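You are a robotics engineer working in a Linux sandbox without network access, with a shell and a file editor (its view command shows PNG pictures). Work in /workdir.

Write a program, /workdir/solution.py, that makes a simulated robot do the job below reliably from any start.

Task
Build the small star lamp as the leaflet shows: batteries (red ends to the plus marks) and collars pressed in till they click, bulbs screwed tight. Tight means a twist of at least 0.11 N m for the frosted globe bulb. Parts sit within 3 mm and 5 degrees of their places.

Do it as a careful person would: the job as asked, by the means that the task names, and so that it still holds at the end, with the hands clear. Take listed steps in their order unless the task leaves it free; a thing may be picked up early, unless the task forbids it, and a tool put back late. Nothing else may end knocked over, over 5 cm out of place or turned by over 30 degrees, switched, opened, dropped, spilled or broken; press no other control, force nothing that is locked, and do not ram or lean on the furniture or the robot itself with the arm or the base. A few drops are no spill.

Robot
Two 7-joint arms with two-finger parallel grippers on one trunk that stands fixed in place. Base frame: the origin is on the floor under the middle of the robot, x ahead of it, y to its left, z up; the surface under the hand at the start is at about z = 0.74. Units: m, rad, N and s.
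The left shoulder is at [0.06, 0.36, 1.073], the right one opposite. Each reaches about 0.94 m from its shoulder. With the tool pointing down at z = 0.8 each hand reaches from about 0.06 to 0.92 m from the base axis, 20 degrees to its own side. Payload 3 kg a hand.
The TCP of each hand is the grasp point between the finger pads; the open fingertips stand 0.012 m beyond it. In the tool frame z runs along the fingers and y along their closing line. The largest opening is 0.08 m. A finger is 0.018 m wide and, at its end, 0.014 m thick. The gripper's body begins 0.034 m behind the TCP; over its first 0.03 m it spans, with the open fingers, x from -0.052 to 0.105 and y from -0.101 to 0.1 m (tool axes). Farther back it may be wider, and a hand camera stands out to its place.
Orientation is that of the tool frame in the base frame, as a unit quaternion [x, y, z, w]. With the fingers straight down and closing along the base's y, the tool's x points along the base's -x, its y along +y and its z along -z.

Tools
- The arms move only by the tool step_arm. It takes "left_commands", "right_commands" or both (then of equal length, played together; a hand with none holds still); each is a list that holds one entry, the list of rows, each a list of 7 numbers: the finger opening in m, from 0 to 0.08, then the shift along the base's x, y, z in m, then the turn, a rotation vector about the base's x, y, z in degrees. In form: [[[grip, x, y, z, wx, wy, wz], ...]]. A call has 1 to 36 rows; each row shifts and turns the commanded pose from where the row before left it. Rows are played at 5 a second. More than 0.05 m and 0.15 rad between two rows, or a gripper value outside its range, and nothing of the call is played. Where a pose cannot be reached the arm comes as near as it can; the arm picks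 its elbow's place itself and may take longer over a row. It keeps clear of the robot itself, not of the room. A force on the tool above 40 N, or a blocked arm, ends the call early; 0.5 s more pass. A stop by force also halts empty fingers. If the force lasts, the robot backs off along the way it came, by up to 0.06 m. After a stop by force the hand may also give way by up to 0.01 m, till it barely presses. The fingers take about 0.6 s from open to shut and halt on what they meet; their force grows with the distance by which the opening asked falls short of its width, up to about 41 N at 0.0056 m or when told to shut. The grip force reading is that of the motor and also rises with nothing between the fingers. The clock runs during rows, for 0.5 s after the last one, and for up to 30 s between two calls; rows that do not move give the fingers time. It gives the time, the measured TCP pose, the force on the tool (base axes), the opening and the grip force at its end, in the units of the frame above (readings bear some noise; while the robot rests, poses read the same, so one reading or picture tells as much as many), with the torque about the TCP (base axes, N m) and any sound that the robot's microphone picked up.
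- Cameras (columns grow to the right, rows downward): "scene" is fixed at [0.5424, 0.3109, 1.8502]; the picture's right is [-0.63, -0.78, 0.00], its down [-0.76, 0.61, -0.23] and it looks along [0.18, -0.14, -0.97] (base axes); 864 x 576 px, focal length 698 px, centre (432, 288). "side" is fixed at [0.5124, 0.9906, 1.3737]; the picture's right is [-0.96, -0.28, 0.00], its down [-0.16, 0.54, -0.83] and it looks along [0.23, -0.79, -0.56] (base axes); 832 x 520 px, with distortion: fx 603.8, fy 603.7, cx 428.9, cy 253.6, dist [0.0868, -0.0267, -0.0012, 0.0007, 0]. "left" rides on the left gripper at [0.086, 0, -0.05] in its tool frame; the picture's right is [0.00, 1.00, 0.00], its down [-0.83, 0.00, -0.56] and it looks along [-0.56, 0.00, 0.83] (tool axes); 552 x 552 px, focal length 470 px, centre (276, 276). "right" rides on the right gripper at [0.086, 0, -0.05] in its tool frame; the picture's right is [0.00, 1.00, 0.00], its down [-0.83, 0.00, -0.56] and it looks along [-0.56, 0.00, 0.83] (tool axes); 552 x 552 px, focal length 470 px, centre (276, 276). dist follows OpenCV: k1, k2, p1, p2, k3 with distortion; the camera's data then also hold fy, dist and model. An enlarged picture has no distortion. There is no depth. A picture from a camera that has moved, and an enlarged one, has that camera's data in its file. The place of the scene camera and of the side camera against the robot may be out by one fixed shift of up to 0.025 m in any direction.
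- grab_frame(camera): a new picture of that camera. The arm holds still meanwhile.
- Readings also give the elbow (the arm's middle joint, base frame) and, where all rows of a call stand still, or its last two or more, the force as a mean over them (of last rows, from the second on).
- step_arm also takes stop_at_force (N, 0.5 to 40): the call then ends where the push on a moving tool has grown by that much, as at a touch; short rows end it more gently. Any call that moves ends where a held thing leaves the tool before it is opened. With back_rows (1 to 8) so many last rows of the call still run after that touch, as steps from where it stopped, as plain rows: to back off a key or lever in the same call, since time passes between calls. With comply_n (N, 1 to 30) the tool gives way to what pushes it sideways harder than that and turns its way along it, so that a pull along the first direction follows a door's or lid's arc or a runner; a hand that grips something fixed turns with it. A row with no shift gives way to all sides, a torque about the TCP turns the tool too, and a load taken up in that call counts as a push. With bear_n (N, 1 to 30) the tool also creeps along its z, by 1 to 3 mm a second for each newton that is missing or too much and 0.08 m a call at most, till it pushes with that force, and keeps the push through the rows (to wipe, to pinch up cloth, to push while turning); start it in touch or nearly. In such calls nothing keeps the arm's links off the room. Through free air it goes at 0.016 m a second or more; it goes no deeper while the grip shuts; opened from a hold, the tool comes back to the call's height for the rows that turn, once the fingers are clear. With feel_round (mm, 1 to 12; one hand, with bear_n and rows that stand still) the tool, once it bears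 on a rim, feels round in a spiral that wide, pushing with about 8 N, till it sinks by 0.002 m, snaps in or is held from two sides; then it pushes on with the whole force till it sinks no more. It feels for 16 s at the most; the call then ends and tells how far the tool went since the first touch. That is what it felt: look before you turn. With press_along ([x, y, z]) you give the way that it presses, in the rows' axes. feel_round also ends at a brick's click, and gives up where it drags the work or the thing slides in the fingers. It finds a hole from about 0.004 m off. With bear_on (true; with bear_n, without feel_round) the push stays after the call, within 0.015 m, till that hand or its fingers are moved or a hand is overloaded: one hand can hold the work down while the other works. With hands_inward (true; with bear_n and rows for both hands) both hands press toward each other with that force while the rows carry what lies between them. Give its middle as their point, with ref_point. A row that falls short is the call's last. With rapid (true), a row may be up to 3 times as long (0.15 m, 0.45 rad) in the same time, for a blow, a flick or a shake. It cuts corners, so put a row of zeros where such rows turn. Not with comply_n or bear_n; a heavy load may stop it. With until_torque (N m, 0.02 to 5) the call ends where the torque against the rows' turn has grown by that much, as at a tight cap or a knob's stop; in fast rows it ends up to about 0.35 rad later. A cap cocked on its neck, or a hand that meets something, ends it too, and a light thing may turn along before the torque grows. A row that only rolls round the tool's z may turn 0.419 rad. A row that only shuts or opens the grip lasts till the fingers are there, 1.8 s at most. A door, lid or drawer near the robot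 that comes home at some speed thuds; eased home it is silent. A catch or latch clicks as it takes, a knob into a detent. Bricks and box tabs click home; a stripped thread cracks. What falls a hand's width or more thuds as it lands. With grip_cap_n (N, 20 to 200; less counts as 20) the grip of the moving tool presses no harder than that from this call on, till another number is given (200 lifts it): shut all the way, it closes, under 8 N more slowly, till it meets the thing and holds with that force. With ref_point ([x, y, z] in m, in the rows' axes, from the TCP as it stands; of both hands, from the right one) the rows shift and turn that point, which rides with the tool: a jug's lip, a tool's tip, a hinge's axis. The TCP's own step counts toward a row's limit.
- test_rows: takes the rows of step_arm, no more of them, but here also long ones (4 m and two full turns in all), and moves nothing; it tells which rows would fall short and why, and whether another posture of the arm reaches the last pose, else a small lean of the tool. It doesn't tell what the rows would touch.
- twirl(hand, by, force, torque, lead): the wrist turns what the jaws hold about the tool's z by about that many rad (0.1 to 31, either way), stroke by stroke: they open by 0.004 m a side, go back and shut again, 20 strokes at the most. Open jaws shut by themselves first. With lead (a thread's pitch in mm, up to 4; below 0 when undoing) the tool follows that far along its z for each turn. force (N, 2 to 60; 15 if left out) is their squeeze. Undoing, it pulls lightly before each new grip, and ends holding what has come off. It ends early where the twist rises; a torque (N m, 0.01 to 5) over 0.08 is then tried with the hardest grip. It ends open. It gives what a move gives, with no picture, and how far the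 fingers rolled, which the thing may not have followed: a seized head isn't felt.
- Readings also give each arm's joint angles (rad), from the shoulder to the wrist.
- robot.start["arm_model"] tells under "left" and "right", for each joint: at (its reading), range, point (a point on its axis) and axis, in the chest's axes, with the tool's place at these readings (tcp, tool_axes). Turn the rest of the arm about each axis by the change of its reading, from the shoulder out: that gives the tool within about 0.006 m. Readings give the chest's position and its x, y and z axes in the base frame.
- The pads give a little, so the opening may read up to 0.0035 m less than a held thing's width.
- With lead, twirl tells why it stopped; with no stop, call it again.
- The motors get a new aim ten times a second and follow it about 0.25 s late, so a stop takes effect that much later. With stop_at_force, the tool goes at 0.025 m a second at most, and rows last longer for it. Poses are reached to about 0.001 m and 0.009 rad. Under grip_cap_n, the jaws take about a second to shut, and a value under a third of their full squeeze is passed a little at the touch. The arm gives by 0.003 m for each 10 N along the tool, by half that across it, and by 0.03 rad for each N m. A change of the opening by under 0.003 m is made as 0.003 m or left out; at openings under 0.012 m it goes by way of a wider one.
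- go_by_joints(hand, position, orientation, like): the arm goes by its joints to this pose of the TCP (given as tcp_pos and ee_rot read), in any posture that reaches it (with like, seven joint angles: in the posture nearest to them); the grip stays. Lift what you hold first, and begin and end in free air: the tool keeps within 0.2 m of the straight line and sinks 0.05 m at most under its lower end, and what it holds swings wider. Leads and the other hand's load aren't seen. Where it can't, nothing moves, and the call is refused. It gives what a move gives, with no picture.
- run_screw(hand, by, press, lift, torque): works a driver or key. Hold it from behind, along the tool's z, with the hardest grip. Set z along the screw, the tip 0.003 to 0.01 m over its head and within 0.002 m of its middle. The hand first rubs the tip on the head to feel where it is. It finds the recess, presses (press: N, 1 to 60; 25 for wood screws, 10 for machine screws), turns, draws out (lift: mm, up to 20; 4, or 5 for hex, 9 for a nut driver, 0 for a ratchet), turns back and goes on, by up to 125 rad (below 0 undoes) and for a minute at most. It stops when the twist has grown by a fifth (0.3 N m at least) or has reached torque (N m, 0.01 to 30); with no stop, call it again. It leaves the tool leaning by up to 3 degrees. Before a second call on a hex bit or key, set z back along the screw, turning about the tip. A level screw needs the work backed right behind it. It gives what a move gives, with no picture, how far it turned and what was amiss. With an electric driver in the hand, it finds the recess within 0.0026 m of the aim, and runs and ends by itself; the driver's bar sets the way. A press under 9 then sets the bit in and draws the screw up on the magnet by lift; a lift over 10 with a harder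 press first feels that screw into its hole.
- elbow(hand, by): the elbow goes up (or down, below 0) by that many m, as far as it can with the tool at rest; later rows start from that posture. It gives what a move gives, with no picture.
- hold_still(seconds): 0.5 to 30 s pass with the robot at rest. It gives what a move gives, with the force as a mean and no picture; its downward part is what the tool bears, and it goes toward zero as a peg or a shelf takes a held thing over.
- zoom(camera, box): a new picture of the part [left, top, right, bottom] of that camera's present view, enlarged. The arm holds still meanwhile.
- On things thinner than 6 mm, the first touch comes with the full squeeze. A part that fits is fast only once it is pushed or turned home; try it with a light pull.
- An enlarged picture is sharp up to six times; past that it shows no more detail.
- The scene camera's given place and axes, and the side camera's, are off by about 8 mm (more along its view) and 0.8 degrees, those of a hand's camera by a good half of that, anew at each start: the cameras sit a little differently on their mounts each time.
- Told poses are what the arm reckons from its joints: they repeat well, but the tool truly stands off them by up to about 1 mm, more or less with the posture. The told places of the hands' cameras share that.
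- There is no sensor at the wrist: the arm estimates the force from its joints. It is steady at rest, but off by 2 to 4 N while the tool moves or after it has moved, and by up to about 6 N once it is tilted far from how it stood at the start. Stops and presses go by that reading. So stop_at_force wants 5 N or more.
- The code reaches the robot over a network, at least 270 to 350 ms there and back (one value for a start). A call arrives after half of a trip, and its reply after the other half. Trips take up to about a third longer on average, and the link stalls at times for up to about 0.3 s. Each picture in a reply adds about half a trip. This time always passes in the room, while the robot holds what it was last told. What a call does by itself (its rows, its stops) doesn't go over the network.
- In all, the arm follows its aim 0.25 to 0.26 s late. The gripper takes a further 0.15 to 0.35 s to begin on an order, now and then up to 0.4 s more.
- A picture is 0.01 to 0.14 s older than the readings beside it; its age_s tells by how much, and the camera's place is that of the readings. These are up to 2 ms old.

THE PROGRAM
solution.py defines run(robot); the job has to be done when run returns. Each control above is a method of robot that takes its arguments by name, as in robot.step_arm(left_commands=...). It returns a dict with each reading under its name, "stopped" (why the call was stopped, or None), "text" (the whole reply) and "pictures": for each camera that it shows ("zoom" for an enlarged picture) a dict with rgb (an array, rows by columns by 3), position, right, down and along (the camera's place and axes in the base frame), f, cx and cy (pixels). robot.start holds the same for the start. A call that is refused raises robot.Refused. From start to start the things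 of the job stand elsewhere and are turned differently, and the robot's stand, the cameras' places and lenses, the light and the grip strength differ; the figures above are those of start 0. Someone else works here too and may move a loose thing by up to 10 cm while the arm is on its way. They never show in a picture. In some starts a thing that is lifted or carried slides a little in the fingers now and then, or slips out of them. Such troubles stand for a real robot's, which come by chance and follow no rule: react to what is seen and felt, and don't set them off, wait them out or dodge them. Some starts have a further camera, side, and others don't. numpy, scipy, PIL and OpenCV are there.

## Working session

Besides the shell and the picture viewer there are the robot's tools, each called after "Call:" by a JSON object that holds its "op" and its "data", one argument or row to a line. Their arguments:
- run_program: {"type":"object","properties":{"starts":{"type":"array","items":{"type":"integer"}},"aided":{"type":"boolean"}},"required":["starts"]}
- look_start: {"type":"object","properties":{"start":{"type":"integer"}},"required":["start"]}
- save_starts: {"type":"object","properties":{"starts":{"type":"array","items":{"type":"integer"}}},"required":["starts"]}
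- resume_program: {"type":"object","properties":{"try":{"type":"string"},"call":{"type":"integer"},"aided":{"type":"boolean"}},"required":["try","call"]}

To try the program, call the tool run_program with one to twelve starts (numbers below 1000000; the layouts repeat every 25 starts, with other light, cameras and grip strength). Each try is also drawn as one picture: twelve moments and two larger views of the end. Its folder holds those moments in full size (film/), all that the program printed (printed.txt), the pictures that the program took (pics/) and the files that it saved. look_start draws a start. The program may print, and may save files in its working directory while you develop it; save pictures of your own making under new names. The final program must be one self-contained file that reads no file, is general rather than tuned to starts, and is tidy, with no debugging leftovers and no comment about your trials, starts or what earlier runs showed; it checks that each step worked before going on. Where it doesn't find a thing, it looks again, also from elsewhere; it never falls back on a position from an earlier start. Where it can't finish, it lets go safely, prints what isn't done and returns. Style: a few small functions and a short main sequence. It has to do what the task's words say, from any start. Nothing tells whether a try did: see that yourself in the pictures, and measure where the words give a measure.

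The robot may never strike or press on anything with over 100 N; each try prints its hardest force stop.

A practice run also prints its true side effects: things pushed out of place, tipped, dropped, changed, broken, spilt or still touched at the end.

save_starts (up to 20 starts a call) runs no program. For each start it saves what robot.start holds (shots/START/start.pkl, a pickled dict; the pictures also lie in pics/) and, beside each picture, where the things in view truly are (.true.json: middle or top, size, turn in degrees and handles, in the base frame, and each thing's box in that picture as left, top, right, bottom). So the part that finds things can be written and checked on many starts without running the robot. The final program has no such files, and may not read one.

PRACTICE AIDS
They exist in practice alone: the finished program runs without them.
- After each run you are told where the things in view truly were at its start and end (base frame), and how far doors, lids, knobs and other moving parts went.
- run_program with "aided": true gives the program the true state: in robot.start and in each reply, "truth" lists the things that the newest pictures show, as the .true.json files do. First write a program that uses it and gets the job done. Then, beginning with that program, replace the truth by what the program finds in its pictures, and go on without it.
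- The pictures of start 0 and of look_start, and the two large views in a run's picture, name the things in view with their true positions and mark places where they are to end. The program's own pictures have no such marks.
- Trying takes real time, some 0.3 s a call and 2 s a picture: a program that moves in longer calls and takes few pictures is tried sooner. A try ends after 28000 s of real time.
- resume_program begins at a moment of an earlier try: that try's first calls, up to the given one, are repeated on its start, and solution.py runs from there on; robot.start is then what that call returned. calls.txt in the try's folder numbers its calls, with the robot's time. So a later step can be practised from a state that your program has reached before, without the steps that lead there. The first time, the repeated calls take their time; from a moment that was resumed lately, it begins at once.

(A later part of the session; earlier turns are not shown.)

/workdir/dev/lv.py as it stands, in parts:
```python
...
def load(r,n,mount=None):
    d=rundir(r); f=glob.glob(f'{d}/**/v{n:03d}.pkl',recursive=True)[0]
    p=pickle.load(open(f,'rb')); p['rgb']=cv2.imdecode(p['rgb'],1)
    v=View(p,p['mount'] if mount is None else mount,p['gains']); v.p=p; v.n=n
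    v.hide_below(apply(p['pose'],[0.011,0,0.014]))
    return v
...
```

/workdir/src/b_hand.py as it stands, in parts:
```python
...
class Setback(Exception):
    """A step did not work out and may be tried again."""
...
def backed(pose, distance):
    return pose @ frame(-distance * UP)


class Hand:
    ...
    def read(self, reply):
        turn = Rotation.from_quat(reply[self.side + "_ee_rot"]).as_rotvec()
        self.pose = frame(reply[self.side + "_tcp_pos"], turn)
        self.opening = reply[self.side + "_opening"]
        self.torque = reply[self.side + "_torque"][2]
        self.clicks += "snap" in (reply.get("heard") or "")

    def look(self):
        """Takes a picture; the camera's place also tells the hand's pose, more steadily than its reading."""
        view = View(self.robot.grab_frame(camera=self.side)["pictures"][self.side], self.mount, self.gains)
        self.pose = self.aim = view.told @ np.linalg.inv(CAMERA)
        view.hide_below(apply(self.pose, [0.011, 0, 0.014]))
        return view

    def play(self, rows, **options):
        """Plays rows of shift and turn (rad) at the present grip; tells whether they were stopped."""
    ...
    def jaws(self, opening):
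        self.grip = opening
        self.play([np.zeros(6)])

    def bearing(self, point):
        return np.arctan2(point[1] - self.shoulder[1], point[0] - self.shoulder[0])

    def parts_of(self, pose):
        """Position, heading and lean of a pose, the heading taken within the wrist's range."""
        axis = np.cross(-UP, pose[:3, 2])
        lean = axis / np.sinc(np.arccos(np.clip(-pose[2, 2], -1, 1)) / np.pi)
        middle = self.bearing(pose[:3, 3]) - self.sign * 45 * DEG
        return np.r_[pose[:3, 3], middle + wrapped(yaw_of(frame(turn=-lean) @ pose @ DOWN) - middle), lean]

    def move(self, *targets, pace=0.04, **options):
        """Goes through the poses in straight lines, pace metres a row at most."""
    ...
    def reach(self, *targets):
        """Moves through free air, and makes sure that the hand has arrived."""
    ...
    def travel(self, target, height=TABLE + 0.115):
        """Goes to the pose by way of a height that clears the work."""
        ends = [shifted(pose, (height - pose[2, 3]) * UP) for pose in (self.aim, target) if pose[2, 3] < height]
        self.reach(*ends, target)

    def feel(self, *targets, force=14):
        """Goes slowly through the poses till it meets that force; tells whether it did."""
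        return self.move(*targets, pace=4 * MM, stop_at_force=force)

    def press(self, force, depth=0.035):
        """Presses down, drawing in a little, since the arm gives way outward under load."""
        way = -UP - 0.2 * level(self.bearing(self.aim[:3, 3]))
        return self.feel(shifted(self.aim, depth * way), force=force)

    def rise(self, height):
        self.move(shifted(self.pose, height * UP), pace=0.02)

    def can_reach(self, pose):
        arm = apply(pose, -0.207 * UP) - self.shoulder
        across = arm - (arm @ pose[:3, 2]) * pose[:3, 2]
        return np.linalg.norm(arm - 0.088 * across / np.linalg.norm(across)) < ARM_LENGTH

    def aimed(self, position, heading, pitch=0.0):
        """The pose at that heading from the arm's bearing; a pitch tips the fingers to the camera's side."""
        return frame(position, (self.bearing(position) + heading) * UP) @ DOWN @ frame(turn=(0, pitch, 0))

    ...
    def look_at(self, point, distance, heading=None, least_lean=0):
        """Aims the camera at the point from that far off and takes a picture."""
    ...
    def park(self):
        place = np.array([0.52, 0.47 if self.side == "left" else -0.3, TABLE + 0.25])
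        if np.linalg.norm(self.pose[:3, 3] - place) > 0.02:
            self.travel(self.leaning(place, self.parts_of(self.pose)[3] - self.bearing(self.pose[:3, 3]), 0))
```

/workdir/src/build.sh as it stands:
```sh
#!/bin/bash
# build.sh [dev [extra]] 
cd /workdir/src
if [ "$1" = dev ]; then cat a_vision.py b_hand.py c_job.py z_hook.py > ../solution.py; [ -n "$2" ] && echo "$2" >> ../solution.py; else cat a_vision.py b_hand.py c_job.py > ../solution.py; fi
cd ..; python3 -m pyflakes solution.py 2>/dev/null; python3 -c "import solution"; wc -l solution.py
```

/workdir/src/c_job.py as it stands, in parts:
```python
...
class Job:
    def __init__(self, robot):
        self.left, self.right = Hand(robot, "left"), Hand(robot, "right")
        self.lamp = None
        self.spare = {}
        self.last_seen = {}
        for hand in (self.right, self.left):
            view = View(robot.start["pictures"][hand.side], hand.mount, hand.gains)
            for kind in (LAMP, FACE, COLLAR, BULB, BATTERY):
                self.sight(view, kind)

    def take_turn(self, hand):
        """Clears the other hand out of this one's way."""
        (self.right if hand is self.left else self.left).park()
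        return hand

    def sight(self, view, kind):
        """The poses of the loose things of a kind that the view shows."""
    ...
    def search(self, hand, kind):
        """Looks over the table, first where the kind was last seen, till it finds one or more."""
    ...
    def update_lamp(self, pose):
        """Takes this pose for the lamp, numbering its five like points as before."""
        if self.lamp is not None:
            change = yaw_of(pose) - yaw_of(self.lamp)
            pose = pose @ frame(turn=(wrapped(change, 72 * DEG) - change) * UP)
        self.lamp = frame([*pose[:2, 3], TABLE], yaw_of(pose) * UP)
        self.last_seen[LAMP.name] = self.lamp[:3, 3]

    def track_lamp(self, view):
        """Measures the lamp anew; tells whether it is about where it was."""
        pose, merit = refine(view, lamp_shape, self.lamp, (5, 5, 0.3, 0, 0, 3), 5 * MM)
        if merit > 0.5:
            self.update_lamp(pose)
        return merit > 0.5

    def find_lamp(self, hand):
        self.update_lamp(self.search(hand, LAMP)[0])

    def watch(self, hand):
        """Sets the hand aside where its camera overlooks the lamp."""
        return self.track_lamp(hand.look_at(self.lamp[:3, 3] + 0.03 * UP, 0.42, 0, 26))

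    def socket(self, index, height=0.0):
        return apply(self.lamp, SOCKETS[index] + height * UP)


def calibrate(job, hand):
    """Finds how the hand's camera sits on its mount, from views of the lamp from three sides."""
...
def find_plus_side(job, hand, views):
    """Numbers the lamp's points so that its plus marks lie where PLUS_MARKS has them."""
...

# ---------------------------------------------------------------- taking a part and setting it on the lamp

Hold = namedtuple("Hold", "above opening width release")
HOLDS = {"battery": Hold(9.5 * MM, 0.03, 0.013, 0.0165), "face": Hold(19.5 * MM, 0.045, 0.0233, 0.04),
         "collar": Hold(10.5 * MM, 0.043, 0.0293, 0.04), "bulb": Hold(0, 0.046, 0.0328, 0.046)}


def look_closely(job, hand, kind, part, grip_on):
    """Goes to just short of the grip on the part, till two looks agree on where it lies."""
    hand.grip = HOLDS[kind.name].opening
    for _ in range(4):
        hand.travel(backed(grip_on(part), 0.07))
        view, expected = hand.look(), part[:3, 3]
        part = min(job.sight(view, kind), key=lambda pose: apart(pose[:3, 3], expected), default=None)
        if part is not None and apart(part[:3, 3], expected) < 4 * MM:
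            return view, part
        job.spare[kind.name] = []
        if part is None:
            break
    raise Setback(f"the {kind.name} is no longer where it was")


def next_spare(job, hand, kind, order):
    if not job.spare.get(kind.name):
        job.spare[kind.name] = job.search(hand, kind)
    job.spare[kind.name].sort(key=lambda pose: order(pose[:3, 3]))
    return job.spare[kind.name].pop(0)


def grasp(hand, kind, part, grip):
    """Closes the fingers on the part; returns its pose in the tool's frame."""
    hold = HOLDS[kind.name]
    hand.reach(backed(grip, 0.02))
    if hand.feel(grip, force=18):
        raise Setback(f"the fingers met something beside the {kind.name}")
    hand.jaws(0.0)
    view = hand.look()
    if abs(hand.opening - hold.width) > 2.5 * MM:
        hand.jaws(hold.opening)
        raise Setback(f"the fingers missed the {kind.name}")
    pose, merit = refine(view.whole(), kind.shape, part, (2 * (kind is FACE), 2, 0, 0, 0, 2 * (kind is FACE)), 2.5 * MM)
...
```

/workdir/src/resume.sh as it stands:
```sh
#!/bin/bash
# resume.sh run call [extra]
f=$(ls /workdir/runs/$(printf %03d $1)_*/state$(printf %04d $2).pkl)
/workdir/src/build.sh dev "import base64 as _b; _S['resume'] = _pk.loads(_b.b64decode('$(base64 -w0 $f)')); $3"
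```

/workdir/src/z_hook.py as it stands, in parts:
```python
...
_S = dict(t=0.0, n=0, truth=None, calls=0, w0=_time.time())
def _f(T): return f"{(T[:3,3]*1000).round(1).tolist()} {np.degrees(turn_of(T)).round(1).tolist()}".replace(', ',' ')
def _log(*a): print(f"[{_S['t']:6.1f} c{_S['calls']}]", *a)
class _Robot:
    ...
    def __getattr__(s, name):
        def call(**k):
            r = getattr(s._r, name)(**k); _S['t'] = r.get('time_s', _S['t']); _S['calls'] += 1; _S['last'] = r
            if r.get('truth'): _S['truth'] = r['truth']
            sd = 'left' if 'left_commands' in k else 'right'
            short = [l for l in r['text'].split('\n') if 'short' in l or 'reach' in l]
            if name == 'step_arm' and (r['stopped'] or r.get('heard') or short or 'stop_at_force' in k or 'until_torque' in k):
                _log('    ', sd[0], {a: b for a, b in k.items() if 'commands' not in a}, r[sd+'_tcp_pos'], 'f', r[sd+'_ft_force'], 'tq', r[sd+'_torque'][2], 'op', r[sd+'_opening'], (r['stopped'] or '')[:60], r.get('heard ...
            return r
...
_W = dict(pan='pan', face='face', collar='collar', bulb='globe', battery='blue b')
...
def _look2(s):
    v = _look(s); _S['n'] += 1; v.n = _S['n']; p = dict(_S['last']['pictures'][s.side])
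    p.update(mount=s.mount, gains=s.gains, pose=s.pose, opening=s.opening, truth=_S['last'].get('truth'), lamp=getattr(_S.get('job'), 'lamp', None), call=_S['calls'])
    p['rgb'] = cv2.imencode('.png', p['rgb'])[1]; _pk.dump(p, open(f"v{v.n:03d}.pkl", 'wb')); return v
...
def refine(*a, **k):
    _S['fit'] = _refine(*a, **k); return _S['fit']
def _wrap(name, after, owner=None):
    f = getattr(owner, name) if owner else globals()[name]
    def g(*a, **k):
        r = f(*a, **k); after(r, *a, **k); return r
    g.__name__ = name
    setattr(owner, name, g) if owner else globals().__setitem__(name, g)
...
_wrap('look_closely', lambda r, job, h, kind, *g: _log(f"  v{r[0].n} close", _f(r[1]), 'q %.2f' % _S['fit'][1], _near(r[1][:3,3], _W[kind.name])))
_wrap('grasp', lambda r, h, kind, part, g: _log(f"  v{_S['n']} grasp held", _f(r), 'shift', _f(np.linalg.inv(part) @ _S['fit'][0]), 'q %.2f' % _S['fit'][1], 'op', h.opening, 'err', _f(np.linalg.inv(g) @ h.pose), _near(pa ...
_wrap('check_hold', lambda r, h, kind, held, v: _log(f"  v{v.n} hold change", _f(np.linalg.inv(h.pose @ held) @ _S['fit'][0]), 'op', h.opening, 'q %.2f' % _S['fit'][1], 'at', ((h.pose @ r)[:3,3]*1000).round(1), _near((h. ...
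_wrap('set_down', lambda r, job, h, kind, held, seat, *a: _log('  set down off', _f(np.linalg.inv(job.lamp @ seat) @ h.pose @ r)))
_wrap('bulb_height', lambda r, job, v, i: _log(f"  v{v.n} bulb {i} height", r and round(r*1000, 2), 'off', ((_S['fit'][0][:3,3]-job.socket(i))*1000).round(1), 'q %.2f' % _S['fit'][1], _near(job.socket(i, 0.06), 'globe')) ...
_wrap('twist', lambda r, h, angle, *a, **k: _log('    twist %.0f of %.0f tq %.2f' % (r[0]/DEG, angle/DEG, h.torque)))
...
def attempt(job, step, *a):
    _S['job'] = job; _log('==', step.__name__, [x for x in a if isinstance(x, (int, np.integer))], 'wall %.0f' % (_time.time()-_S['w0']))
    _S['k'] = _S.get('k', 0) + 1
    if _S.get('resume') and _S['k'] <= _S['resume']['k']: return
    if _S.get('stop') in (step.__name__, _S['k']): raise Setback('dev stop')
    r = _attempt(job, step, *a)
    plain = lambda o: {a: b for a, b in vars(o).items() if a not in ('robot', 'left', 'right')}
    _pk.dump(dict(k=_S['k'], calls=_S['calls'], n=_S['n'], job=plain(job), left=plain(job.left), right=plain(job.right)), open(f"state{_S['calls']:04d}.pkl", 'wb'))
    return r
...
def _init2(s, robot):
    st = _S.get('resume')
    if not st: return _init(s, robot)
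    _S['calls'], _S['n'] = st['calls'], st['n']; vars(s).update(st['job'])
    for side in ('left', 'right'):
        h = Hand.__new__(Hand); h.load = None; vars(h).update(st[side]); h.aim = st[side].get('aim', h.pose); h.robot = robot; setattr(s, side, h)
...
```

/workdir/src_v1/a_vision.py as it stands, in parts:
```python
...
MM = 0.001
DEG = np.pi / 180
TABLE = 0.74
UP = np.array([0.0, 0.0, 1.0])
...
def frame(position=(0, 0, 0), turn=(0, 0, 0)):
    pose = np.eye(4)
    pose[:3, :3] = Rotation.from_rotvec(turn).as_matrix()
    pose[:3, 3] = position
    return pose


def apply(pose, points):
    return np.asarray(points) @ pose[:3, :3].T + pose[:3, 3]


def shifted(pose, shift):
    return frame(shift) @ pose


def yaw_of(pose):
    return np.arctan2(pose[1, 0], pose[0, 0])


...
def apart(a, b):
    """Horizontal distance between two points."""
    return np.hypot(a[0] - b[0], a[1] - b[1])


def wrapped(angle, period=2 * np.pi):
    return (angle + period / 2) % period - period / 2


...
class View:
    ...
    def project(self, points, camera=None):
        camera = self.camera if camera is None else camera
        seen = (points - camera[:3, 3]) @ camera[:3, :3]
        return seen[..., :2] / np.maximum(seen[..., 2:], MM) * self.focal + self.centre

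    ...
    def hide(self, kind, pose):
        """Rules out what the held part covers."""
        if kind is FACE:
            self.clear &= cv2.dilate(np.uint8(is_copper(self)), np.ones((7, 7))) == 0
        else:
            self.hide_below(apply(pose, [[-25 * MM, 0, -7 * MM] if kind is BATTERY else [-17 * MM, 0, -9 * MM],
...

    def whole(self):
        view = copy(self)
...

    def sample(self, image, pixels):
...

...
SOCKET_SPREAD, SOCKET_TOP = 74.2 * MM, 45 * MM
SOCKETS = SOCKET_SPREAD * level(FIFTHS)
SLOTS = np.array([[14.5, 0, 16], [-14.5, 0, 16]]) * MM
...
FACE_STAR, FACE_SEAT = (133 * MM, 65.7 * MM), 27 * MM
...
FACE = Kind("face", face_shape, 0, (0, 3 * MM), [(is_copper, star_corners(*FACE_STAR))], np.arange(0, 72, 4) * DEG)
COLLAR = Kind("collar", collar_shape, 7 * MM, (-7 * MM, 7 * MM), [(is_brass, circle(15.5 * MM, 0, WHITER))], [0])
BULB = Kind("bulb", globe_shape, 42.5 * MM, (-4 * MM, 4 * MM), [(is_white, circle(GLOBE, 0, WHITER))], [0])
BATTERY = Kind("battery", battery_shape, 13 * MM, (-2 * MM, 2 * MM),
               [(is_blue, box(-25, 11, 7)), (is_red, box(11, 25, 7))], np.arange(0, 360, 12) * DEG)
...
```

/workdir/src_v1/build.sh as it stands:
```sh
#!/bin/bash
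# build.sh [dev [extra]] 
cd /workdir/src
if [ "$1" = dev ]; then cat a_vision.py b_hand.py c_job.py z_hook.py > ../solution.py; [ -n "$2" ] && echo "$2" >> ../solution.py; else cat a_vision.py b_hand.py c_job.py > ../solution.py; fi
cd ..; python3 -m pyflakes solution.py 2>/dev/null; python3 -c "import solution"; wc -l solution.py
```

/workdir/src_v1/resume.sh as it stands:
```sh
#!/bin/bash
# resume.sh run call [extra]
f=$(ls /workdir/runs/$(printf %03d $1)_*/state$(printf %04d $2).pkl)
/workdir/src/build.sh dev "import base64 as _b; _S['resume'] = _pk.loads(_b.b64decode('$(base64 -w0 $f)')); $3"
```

```bash
cd /workdir; python3 - <<'E'
p='src/b_hand.py'; s=open(p).read()
s=s.replace('''    def feel(self, *targets, force=14):''','''    def feel(self, *targets, force=12):''')
s=s.replace('''    def press(self, force''','''    def feel_round(self):
        """Bears on a rim with what it holds, and circles till that sinks in."""
        self.play([np.zeros(6)] * 3, bear_n=8, feel_round=4, press_along=[0, 0, -1])
        self.aim = self.pose

    def press(self, force''')
open(p,'w').write(s)

p='src/c_job.py'; s=open(p).read()
a=s.index('# ---------------------------------------------------------------- taking a part')
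s=s[:a]+'''# ---------------------------------------------------------------- taking a part and setting it on the lamp

# The grip's height over the part's origin; the jaws when coming, holding and letting go; and the part's height
# over its seat when lined up, when lowered, and at the most when it has found its way in.
Hold = namedtuple("Hold", "above opening width release hover lowered caught")
HOLDS = {BATTERY: Hold(*np.array([9.5, 30, 13, 16.5, 16, 5, 8.5]) * MM),
         FACE: Hold(*np.array([19.5, 45, 23.3, 40, 22, -3, 3.5]) * MM),
         COLLAR: Hold(*np.array([10.5, 43, 29.3, 40, 19, 4.5, 8]) * MM),
         BULB: Hold(*np.array([0, 46, 32.8, 46, 12, -3, 3.5]) * MM)}
Load = namedtuple("Load", "kind held source")


def next_spare(job, hand, kind, order):
    if not job.spare.get(kind):
        job.spare[kind] = job.search(hand, kind)
    job.spare[kind].sort(key=lambda pose: order(pose[:3, 3]))
    return job.spare[kind].pop(0)


def look_closely(job, hand, kind, part, grip_on):
    """Goes to just short of the grip on the part, till two looks agree on where it lies."""
    hand.grip = HOLDS[kind].opening
    for _ in range(4):
        hand.travel(backed(grip_on(part), 0.07))
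        view, expected = hand.look(), part[:3, 3]
        part = min(job.sight(view, kind), key=lambda pose: apart(pose[:3, 3], expected), default=None)
        if part is not None and apart(part[:3, 3], expected) < 4 * MM:
            return view, part
        job.spare[kind] = []
        if part is None:
            break
    raise Setback(f"the {kind.name} is no longer where it was")


def close_on(hand, kind, grip):
    hand.reach(backed(grip, 0.02))
    if hand.feel(grip, force=18):
        raise Setback(f"the fingers met something beside the {kind.name}")
    hand.jaws(0.0)
    if abs(hand.opening - HOLDS[kind].width) > 2.5 * MM:
        raise Setback(f"the fingers missed the {kind.name}")


def grasp(hand, kind, part, grip):
    """Closes the fingers on the part, and measures how they have centred it."""
    close_on(hand, kind, grip)
    pose, merit = refine(hand.look().whole(), kind.shape, part, (2 * (kind is FACE), 2, 0, 0, 0, 2 * (kind is FACE)), 2.5 * MM)
    hand.load = Load(kind, np.linalg.inv(hand.pose) @ (pose if merit > 0.45 else part), hand.pose)


def let_go(hand):
    hand.jaws(HOLDS[hand.load.kind].release)
    hand.load = None


def check_hold(hand, view):
    """Follows the held part if the view shows that it has slid in the fingers."""
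    kind, held, _ = hand.load
    if abs(hand.opening - HOLDS[kind].width) > 4 * MM:
        raise Setback(f"the {kind.name} slipped out of the fingers")
    pose, merit = refine(view.whole(), kind.shape, hand.pose @ held, (0, 2, 5, 0, 0, 2 * (kind is FACE)), 4 * MM)
    if merit > 0.6 and np.linalg.norm((pose - hand.pose @ held)[:3, 3]) > 1.5 * MM:
        hand.load = hand.load._replace(held=np.linalg.inv(hand.pose) @ pose)


def over_seat(job, hand, seat, height):
    """The hand's pose that holds its load that far above the seat."""
    return shifted(job.lamp @ seat @ np.linalg.inv(hand.load.held), height * UP)


def line_up(job, hand, seat):
    """Brings the held part to just above its seat on the lamp, measuring both on the way."""
    kind = hand.load.kind
    for _ in range(3):
        hand.travel(backed(over_seat(job, hand, seat, HOLDS[kind].hover), 0.04), TABLE + (0.145 if kind is BULB else 0.095))
        view = hand.look()
        check_hold(hand, view)
        view = job.right.look() if kind is FACE else view
        view.hide(kind, hand.pose @ hand.load.held)
        if job.track_lamp(view):
            hand.reach(over_seat(job, hand, seat, HOLDS[kind].hover))
            return check_hold(hand, hand.look())
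        job.find_lamp(job.take_turn(job.right) if kind is FACE else hand)
        if kind is FACE:
            job.watch(job.right)
    raise Setback("the lamp can't be made out")


def set_down(job, hand, seat):
    """Lowers the held part into its seat, feeling for it if the part lands on an edge."""
    hold = HOLDS[hand.load.kind]

    def caught():
        return hand.pose[2, 3] < over_seat(job, hand, seat, hold.caught)[2, 3]

    for _ in range(2):
        line_up(job, hand, seat)
        hand.feel(over_seat(job, hand, seat, hold.hover), over_seat(job, hand, seat, hold.lowered))
        if not caught():
            hand.feel_round()
        if caught():
            return
        hand.rise(hold.hover)
    raise Setback(f"the {hand.load.kind.name} won't go into its place")


def press_home(hand, clicks, forces):
    """Presses down with rising force till a click more than that count is heard."""
    for force in forces:
        if hand.clicks == clicks:
            hand.press(force)
    return hand.clicks > clicks


def fingertips_on(hand, point):
    """The hand's pose, turned as it is, with the lower edge of its fingertips on the point."""
    edge = np.array([7.5 * MM * np.clip(-hand.aim[2, 0] / 0.1, -1, 1), 0, 12 * MM])
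    return shifted(hand.aim, point - apply(hand.aim, edge))


def clear_hand(hand):
    """Puts what the hand still holds back where it came from, and lifts the hand off the work."""
    if hand.load and hand.opening > 8 * MM:
        hand.travel(shifted(hand.load.source, 0.02 * UP), TABLE + 0.145)
        hand.feel(hand.load.source)
    hand.load = None
    if hand.grip == 0:
        hand.jaws(hand.opening + 8 * MM)
    if hand.pose[2, 3] < TABLE + 0.115:
        hand.rise(0.05)


def pitch_for(hand, stops, pitches):
    """The first pitch with which the hand reaches all of these (position, heading) stops."""
    for pitch in np.array(pitches) * DEG:
        if all(hand.can_reach(hand.aimed(position, heading, pitch)) for position, heading in stops):
            return pitch
    return pitches[-1] * DEG


def grip_along(hand, kind, part, goal):
    """A grip with the camera behind the part's x axis, pitched so that the hand also reaches the goal."""
    stops = [(pose[:3, 3] + HOLDS[kind].above * UP, yaw_of(pose) - hand.bearing(pose[:3, 3])) for pose in (part, goal)]
    return hand.aimed(*stops[0], pitch_for(hand, stops, range(0, -31, -2)))


# ---------------------------------------------------------------- the leaflet's steps

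def find_pan(job):
    find_plus_side(job, job.left, calibrate(job, job.left))


def fit_battery(job, index):
    hand = job.take_turn(job.left)
    seat = frame(SLOTS[index], -90 * DEG * UP)
    part = next_spare(job, hand, BATTERY, lambda point: -point[0])
    part = look_closely(job, hand, BATTERY, part, lambda part: grip_along(hand, BATTERY, part, job.lamp @ seat))[1]
    grasp(hand, BATTERY, part, grip_along(hand, BATTERY, part, job.lamp @ seat))
    clicks = hand.clicks
    set_down(job, hand, seat)
    if press_home(hand, clicks, (22,)):
        hand.press(12, 4 * MM)
    let_go(hand)
    if hand.clicks == clicks:
        hand.reach(fingertips_on(hand, (job.lamp @ seat)[:3, 3] + 18 * MM * UP))
        hand.jaws(0.0)
    if not press_home(hand, clicks, (30, 40)):
        job.doubts.append("a battery was not heard to click")
    hand.rise(0.05)


def lay_face(job):
    hand = job.left
    job.watch(job.take_turn(job.right))

    def squared(pose):
        """Of the five like poses, the one that suits the wrist."""
        off = yaw_of(pose) - hand.bearing(pose[:3, 3]) + 20 * DEG
        return pose @ frame(turn=(wrapped(off, 72 * DEG) - off) * UP)

    seat = shifted(np.linalg.inv(job.lamp) @ squared(job.lamp), FACE_SEAT * UP)
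    part = squared(next_spare(job, hand, FACE, lambda point: 0))
    hand.grip = HOLDS[FACE].opening
    found = job.sight(hand.look_at(part[:3, 3], 0.25, yaw_of(part) - hand.bearing(part[:3, 3])), FACE)
    if not found:
        raise Setback("the face is no longer where it was")
    part = squared(frame([*found[0][:2, 3], TABLE], yaw_of(found[0]) * UP))
    grip = grip_along(hand, FACE, part, job.lamp @ seat)
    hand.travel(backed(grip, 0.05))
    grasp(hand, FACE, part, grip)
    set_down(job, hand, seat)
    let_go(hand)
    hand.rise(0.05)


BETWEEN_ARMS = frame((0.66, 0.145, TABLE), 5 * DEG * UP)


def draw_near(job):
    """Slides the lamp by the face's knob to where both hands reach all of its sockets."""
    if apart(job.lamp[:3, 3], BETWEEN_ARMS[:3, 3]) < 0.015:
        return
    hand = job.take_turn(job.left)
    hand.grip = HOLDS[FACE].opening
    if not job.track_lamp(hand.look_at(job.lamp[:3, 3] + 0.03 * UP, 0.22, 0)):
        job.find_lamp(hand)
    knob = frame(job.lamp[:3, 3] + FACE_SEAT * UP, hand.bearing(job.lamp[:3, 3]) * UP)
    grip = grip_along(hand, FACE, knob, knob)
    hand.travel(backed(grip, 0.04))
    close_on(hand, FACE, grip)
    held = np.linalg.inv(hand.aim) @ job.lamp
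    turned = job.lamp @ frame(turn=wrapped(yaw_of(BETWEEN_ARMS) - yaw_of(job.lamp), 72 * DEG) * UP)
    way = (BETWEEN_ARMS - job.lamp)[:3, 3]
    hand.move(*[shifted(turned, way * axes) @ np.linalg.inv(held) for axes in ([1, 0, 0], [1, 1, 0])], pace=0.015)
    job.lamp = hand.pose @ held
    job.update_lamp(job.lamp)
    hand.jaws(HOLDS[FACE].release)
    hand.rise(0.05)


def roomy_heading(hand, view, centre, opening):
    """The heading at which the open fingers stand on bare table on both sides of the centre."""
    bare = (abs(view.yellow - 0.5) < 0.09) & (view.red < 0.35)
    pads = np.array([[x, side * (opening / 2 + y), 0] for x in np.linspace(-14, 14, 5) * MM
                     for y in np.linspace(2, 19, 5) * MM for side in (-1, 1)])

    def crowding(heading):
        spots = apply(frame([*centre[:2], TABLE], (hand.bearing(centre) + heading) * UP), pads)
        pixels = [view.project(spots + height * UP) for height in (0, 12 * MM)]
        return np.minimum(*[view.sample(~bare & view.clear, at) for at in pixels]).mean() + 0.02 * abs(heading - hand.heading)

    return min(np.arange(90, 201, 10) * DEG, key=crowding)


def take_round(job, hand, kind, goal, pitches):
    """Picks up the collar or bulb that is farthest left; returns the goal, turned to suit the hand."""
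    hold = HOLDS[kind]
    part = next_spare(job, hand, kind, lambda point: -point[1] if kind is COLLAR else apart(point, hand.shoulder))
    place = apply(job.lamp, goal)

    def grip_on(part, heading=hand.heading):
        stops = [(part[:3, 3] + hold.above * UP, heading), (place + hold.above * UP, hand.heading)]
        return hand.aimed(*stops[0], pitch_for(hand, stops, pitches))

    view, part = look_closely(job, hand, kind, part, grip_on)
    heading = roomy_heading(hand, view, part[:3, 3], hold.opening) if kind is COLLAR else hand.heading
    grasp(hand, kind, frame(part[:3, 3], (hand.bearing(part[:3, 3]) + heading) * UP), grip_on(part, heading))
    return frame(goal, (hand.bearing(place) + hand.heading - yaw_of(job.lamp)) * UP)


def fit_collar(job, index):
    if not job.right.can_reach(job.right.aimed(job.socket(index, SOCKET_TOP), job.right.heading, 24 * DEG)):
        draw_near(job)
    hand = job.take_turn(job.right)
    seat = take_round(job, hand, COLLAR, SOCKETS[index] + 37 * MM * UP, range(16, 33))
    clicks = hand.clicks
    set_down(job, hand, seat)
    top = np.r_[(hand.aim @ hand.load.held)[:2, 3], TABLE + 52 * MM]
    let_go(hand)
    if hand.clicks == clicks:
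        hand.reach(fingertips_on(hand, top))
        hand.jaws(0.024)
    if not press_home(hand, clicks, (30, 40, 40)):
        job.doubts.append("a collar was not heard to click")
    hand.rise(0.04)


LOOSE_BULB, TIGHT_BULB, THREAD = 75.5 * MM, 66.8 * MM, 2.82 * MM


def bulb_height(job, view, index):
    """How high the middle of the bulb in that socket stands over the table; None where there is none."""
    for height in (LOOSE_BULB, TIGHT_BULB):
        pose, merit = refine(view, globe_shape, frame(job.socket(index, height)), (3, 3, 5, 0, 0, 0), 5 * MM)
        if merit > 0.55 and apart(pose[:3, 3], job.socket(index)) < 4 * MM:
            return pose[2, 3] - TABLE
    return None


def stand_bulb(job, index):
    hand = job.take_turn(job.right)
    set_down(job, hand, take_round(job, hand, BULB, SOCKETS[index] + LOOSE_BULB * UP, range(10, 46)))
    let_go(hand)
    hand.reach(backed(hand.aim, 0.065))
    if bulb_height(job, hand.look(), index) is None:
        raise Setback("the bulb does not stand in its socket")


def twist(hand, angle, step, **options):
    """Turns the hand clockwise about its axis, following the thread; returns how far it got and whether it stopped."""
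    count, before = int(np.ceil(angle / step)), hand.parts_of(hand.aim)[3]
    stopped = hand.play([np.array([0, 0, -THREAD / (2 * np.pi), 0, 0, -1]) * angle / count] * count, **options)
    return before - hand.parts_of(hand.aim)[3], stopped


def screw_down(hand, expected):
    """Turns the bulb between the open fingers, stroke by stroke, till it resists."""
    turned, room = 0.0, 300 * DEG
    hand.jaws(0.0)
    while turned < expected + 200 * DEG:
        if room < 30 * DEG:
            hand.jaws(HOLDS[BULB].opening)
            hand.play([np.array([0, 0, 0, 0, 0, (300 * DEG - room) / 13])] * 13)
            hand.jaws(0.0)
            room = 300 * DEG
        free = expected - turned - 70 * DEG
        angle, step = (free, 23 * DEG) if free > 15 * DEG else (60 * DEG, 5 * DEG)
        done, stopped = twist(hand, min(angle, room - 8 * DEG), step, until_torque=0.3)
        if stopped:
            done += twist(hand, 4 * DEG, 2 * DEG)[0]
        turned, room = turned + done, room - done
        if hand.torque > 0.42:
            break
    hand.jaws(HOLDS[BULB].opening)


def tighten_bulb(job, index):
    """Screws the bulb down till the whole lamp turns with it, which takes well over the twist asked for."""
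    hand = job.take_turn(job.left)
    hand.grip = HOLDS[BULB].opening
    hand.travel(hand.aimed(job.socket(index, LOOSE_BULB + 0.06), 105 * DEG))
    view = hand.look()
    if not job.track_lamp(view):
        job.find_lamp(hand)
        raise Setback("the lamp is no longer where it was")
    height, yaw = bulb_height(job, view, index), yaw_of(job.lamp)
    if height is None:
        raise Setback("the socket holds no bulb")
    hand.reach(hand.aimed(job.socket(index, height), 105 * DEG))
    screw_down(hand, (height - TIGHT_BULB) / THREAD * 2 * np.pi)
    hand.rise(0.075)
    view = hand.look()
    pivot = frame(job.socket(index))
    job.lamp = pivot @ frame(turn=-7 * DEG * UP) @ np.linalg.inv(pivot) @ job.lamp
    if not job.track_lamp(view):
        job.find_lamp(hand)
    height = bulb_height(job, view, index)
    if wrapped(yaw - yaw_of(job.lamp)) < 2.5 * DEG or height is None or height > TIGHT_BULB + 1.5 * MM:
        raise Setback("the bulb is not tight yet")


def attempt(job, step, *arguments):
    for _ in range(5):
        try:
            return step(job, *arguments)
        except Setback as setback:
            print(f"{step.__name__}: {setback}")
            job.spare.clear()
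            for hand in (job.left, job.right):
                clear_hand(hand)
    raise Setback(f"{step.__name__} failed")


def by_distance(job, hand):
    return sorted(range(5), key=lambda index: apart(job.socket(index), hand.shoulder))


def run(robot):
    job = Job(robot)
    try:
        attempt(job, find_pan)
        for index in range(2):
            attempt(job, fit_battery, index)
        attempt(job, calibrate, job.right)
        attempt(job, lay_face)
        for index in by_distance(job, job.right):
            attempt(job, fit_collar, index)
        attempt(job, draw_near)
        for index in by_distance(job, job.right)[::-1]:
            attempt(job, stand_bulb, index)
        for index in range(5):
            attempt(job, tighten_bulb, index)
    except Setback as setback:
        print("Not finished:", setback)
    for doubt in job.doubts:
        print("Not certain:", doubt)
    job.left.park()
    job.right.park()
'''
s=s.replace("        self.spare = {}\n        self.last_seen = {}\n","        self.spare, self.last_seen, self.doubts = {}, {}, []\n")
open(p,'w').write(s)

p='src/z_hook.py'; s=open(p).read()
a=s.index("_wrap('grasp'"); b=s.index("_wrap('bulb_height'")
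s=s[:a]+'''def _rel(h):
    kind, held, _ = h.load; T = [t for t in (_S['truth'] or []) if _W[kind.name] in t['name']]
    if not T: return ''
    p = h.pose @ held; t = min(T, key=lambda t: np.linalg.norm(np.array(t['centre']) - p[:3,3]))
    return f"true-est {(apply(np.linalg.inv(p), t['centre'])*1000).round(1).tolist()} yaw {wrapped(t['yaw']*DEG - yaw_of(p))/DEG:.0f} tilt {t.get('tilt')}"
_wrap('grasp', lambda r, h, kind, part, g: _log(f"  v{_S['n']} grasp held", _f(h.load.held), 'shift', _f(np.linalg.inv(part) @ _S['fit'][0]), 'q %.2f' % _S['fit'][1], 'op', h.opening, _rel(h)))
_ch = check_hold
def check_hold(h, v):
    old = h.load.held; _ch(h, v)
    _log(f"  v{v.n} hold change", _f(np.linalg.inv(h.pose @ old) @ _S['fit'][0]), 'op', h.opening, 'q %.2f' % _S['fit'][1], 'TAKEN' * (old is not h.load.held), _rel(h))
_wrap('set_down', lambda r, job, h, seat: _log('  set down off', _f(np.linalg.inv(job.lamp @ seat) @ h.pose @ h.load.held)))
'''+s[b:]
s=s.replace("call=_S['calls'])","call=_S['calls'], load=s.load and (s.load.kind.name, s.load.held))")
s=s.replace("or 'stop_at_force' in k or 'until_torque' in k):","or k.get('stop_at_force', 18) != 18 or 'until_torque' in k):")
s=s.replace("(r['stopped'] or '')[:60]","(r['stopped'] or '')[:130].replace('stopped in ','')")
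s=s.replace("plain = lambda o: {a: b for a, b in vars(o).items() if a not in ('robot', 'left', 'right')}","plain = lambda o: {a: {k.name: v for k, v in b.items()} if a == 'spare' else b for a, b in vars(o).items() if a not in ('robot', 'left', 'right')}")
s=s.replace("vars(s).update(st['job'])","s.doubts = []; vars(s).update(st['job']); s.spare = {k: s.spare[k.name] for k in HOLDS if k.name in s.spare}")
open(p,'w').write(s)
E
src/build.sh dev "_S['maxfail']=6"
```

```text
1067 solution.py
```

```bash
cd /workdir; src/resume.sh 16 73 "_S['maxfail']=4"
```

```text
1067 solution.py
```

Call:
{"op": "resume_program", "data": {
  "try": "016_start0",
  "call": 73,
  "aided": true
}}

```text
start 0: the program ran to its end; ended at 503 s after 247 calls; force stops 0; side effects: sl bulb2 is still touched; picture: runs/022_start0/film.png
truly, at the start (base frame, m): black star pan middle [0.774, 0.147, 0.762], turned -96.0 degrees; copper star face middle [0.763, 0.485, 0.753], turned -68.0 degrees; blue battery middle [0.598, -0.039, 0.753], turned -92.0 degrees; blue battery middle [0.639, -0.041, 0.753], turned -91.0 degrees; brass collar middle [0.708, -0.045, 0.747], turned -114.0 degrees; brass collar middle [0.727, -0.098, 0.747], turned -84.0 degrees; brass collar middle [0.711, -0.206, 0.747], turned -89.0 degrees; brass collar middle [0.628, -0.132, 0.747], turned -114.0 degrees; brass collar middle [0.76, -0.269, 0.747], turned -68.0 degrees; frosted globe bulb middle [0.876, -0.069, 0.773], turned -89.0 degrees; frosted globe bulb middle [0.877, -0.137, 0.773], turned -89.0 degrees; frosted globe bulb middle [0.878, -0.205, 0.773], turned -89.0 degrees; frosted globe bulb middle [0.812, -0.104, 0.773], turned -89.0 degrees; frosted globe bulb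 middle [0.813, -0.172, 0.773], turned -89.0 degrees; gingerbread fence middle [0.699, -0.397, 0.77], turned -90.0 degrees; flat-topped fir biscuit middle [0.749, -0.402, 0.785], turned -90.0 degrees
truly, at the end (base frame, m): black star pan middle [0.675, 0.15, 0.762], turned -85.0 degrees; copper star face middle [0.673, 0.149, 0.779], turned -85.0 degrees; brass collar middle [0.606, 0.101, 0.777], turned -113.0 degrees; brass collar middle [0.69, 0.08, 0.777], turned -65.0 degrees; brass collar middle [0.599, 0.187, 0.777], turned -59.0 degrees; brass collar middle [0.736, 0.154, 0.777], turned -97.0 degrees; brass collar middle [0.679, 0.221, 0.777], turned -33.0 degrees; frosted globe bulb middle [0.876, -0.07, 0.773], turned -89.0 degrees; frosted globe bulb middle [0.877, -0.138, 0.773], turned -89.0 degrees; frosted globe bulb middle [0.649, 0.137, 1.013], turned -60.0 degrees; frosted globe bulb middle [0.736, 0.154, 0.806], turned -71.0 degrees; frosted globe bulb middle [0.679, 0.221, 0.806], turned -60.0 degrees; battery rest middle [0.62, -0.04, 0.744], turned -92.0 degrees; bulb stand middle [0.845, -0.138, 0.75], turned -89.0 degrees
p 0.033   
[ 476.6 c302]   v95 sight bulb [[877.6, -137.6, 782.5], [876.8, -69.3, 782.5], [878.9, -205.4, 782.5]]
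[ 479.5 c304]   v96 sight bulb [[877.5, -136.8, 782.5], [879.1, -205.5, 782.5]]
[ 479.5 c304]   v96 close [879.1 -205.5 782.5] [0.0 0.0 0.0] q 0.71 truth [0.879, -0.206, 0.773] yaw -89.0 tilt 0
[ 485.3 c308]   v97 grasp held [-0.6 0.5 0.4] [0.0 162.2 0.2] shift [0.0 -0.5 0.0] [0.0 0.0 0.0] q 0.21 op 0.033 true-est [0.2, 0.4, -9.5] yaw 80 tilt 0
[ 490.2 c310]   v98 hold change [0.0 -0.5 1.4] [-0.0 0.0 0.0] op 0.033 q 0.55  true-est [0.7, -0.9, -9.3] yaw 80 tilt 0
[ 490.2 c310]   v98 lamp [662.5 148.3 739.9] [0.0 0.0 4.3] q 0.48
[ 492.6 c312]   v99 sight pan [[662.6, 148.2, 740.1]]
[ 495.0 c314]   v100 hold change [0.0 -0.5 1.4] [-0.0 -0.0 -0.0] op 0.033 q 0.54  true-est [0.1, -0.8, -9.5] yaw 80 tilt 0
[ 495.0 c314]   v100 lamp [662.6 148.4 740.0] [0.0 0.0 4.4] q 0.46
[ 497.4 c316]   v101 sight pan [[662.7, 148.3, 740.2]]
[ 499.8 c318]   v102 hold change [0.0 -0.5 1.4] [0.0 0.0 0.0] op 0.033 q 0.52  true-est [0.3, -0.3, -10.0] yaw 81 tilt 0
[ 499.8 c318]   v102 lamp [662.6 148.2 739.4] [0.0 0.0 4.3] q 0.47
[ 502.2 c320]   v103 sight pan [[662.7, 148.4, 740.4]]
[ 502.2 c320] !!!! setback the lamp can't be made out
Traceback (most recent call last):
  File "solution.py", line 1064, in run
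    try: _run(_Robot(robot))
         ~~~~^^^^^^^^^^^^^^^
  File "solution.py", line 968, in run
    attempt(job, stand_bulb, index)
    ~~~~~~~^^^^^^^^^^^^^^^^^^^^^^^^
  File "solution.py", line 1049, in attempt
    r = _attempt(job, step, *a)
  File "solution.py", line 943, in attempt
    return step(job, *arguments)
  File "solution.py", line 880, in stand_bulb
    set_down(job, hand, take_round(job, hand, BULB, SOCKETS[index] + LOOSE_BULB * UP, range(10, 46)))
    ~~~~~~~~^^^^^^^^^^^^^^^^^^^^^^^^^^^^^^^^^^^^^^^^^^^^^^^^^^^^^^^^^^^^^^^^^^^^^^^^^^^^^^^^^^^^^^^^^
  File "solution.py", line 1013, in g
    r = f(*a, **k); after(r, *a, **k); return r
  File "solution.py", line 695, in set_down
    line_up(job, hand, seat)
    ~~~~~~~^^^^^^^^^^^^^^^^^
  File "solution.py", line 684, in line_up
    raise Setback("the lamp can't be made out")
          ~~~~~~~^^^^^^^^^^^^^^^^^^^^^^^^^^^^^^
  File "solution.py", line 1041, in _sb2
    if _S['fails'] > _S.get('maxfail', 99): raise RuntimeError('dev: too many setbacks')
                                            ^^^^^^^^^^^^^^^^^^^^^^^^^^^^^^^^^^^^^^^^^^^^
RuntimeError: dev: too many setbacks

[ 502.2 c320] end wall 906
```

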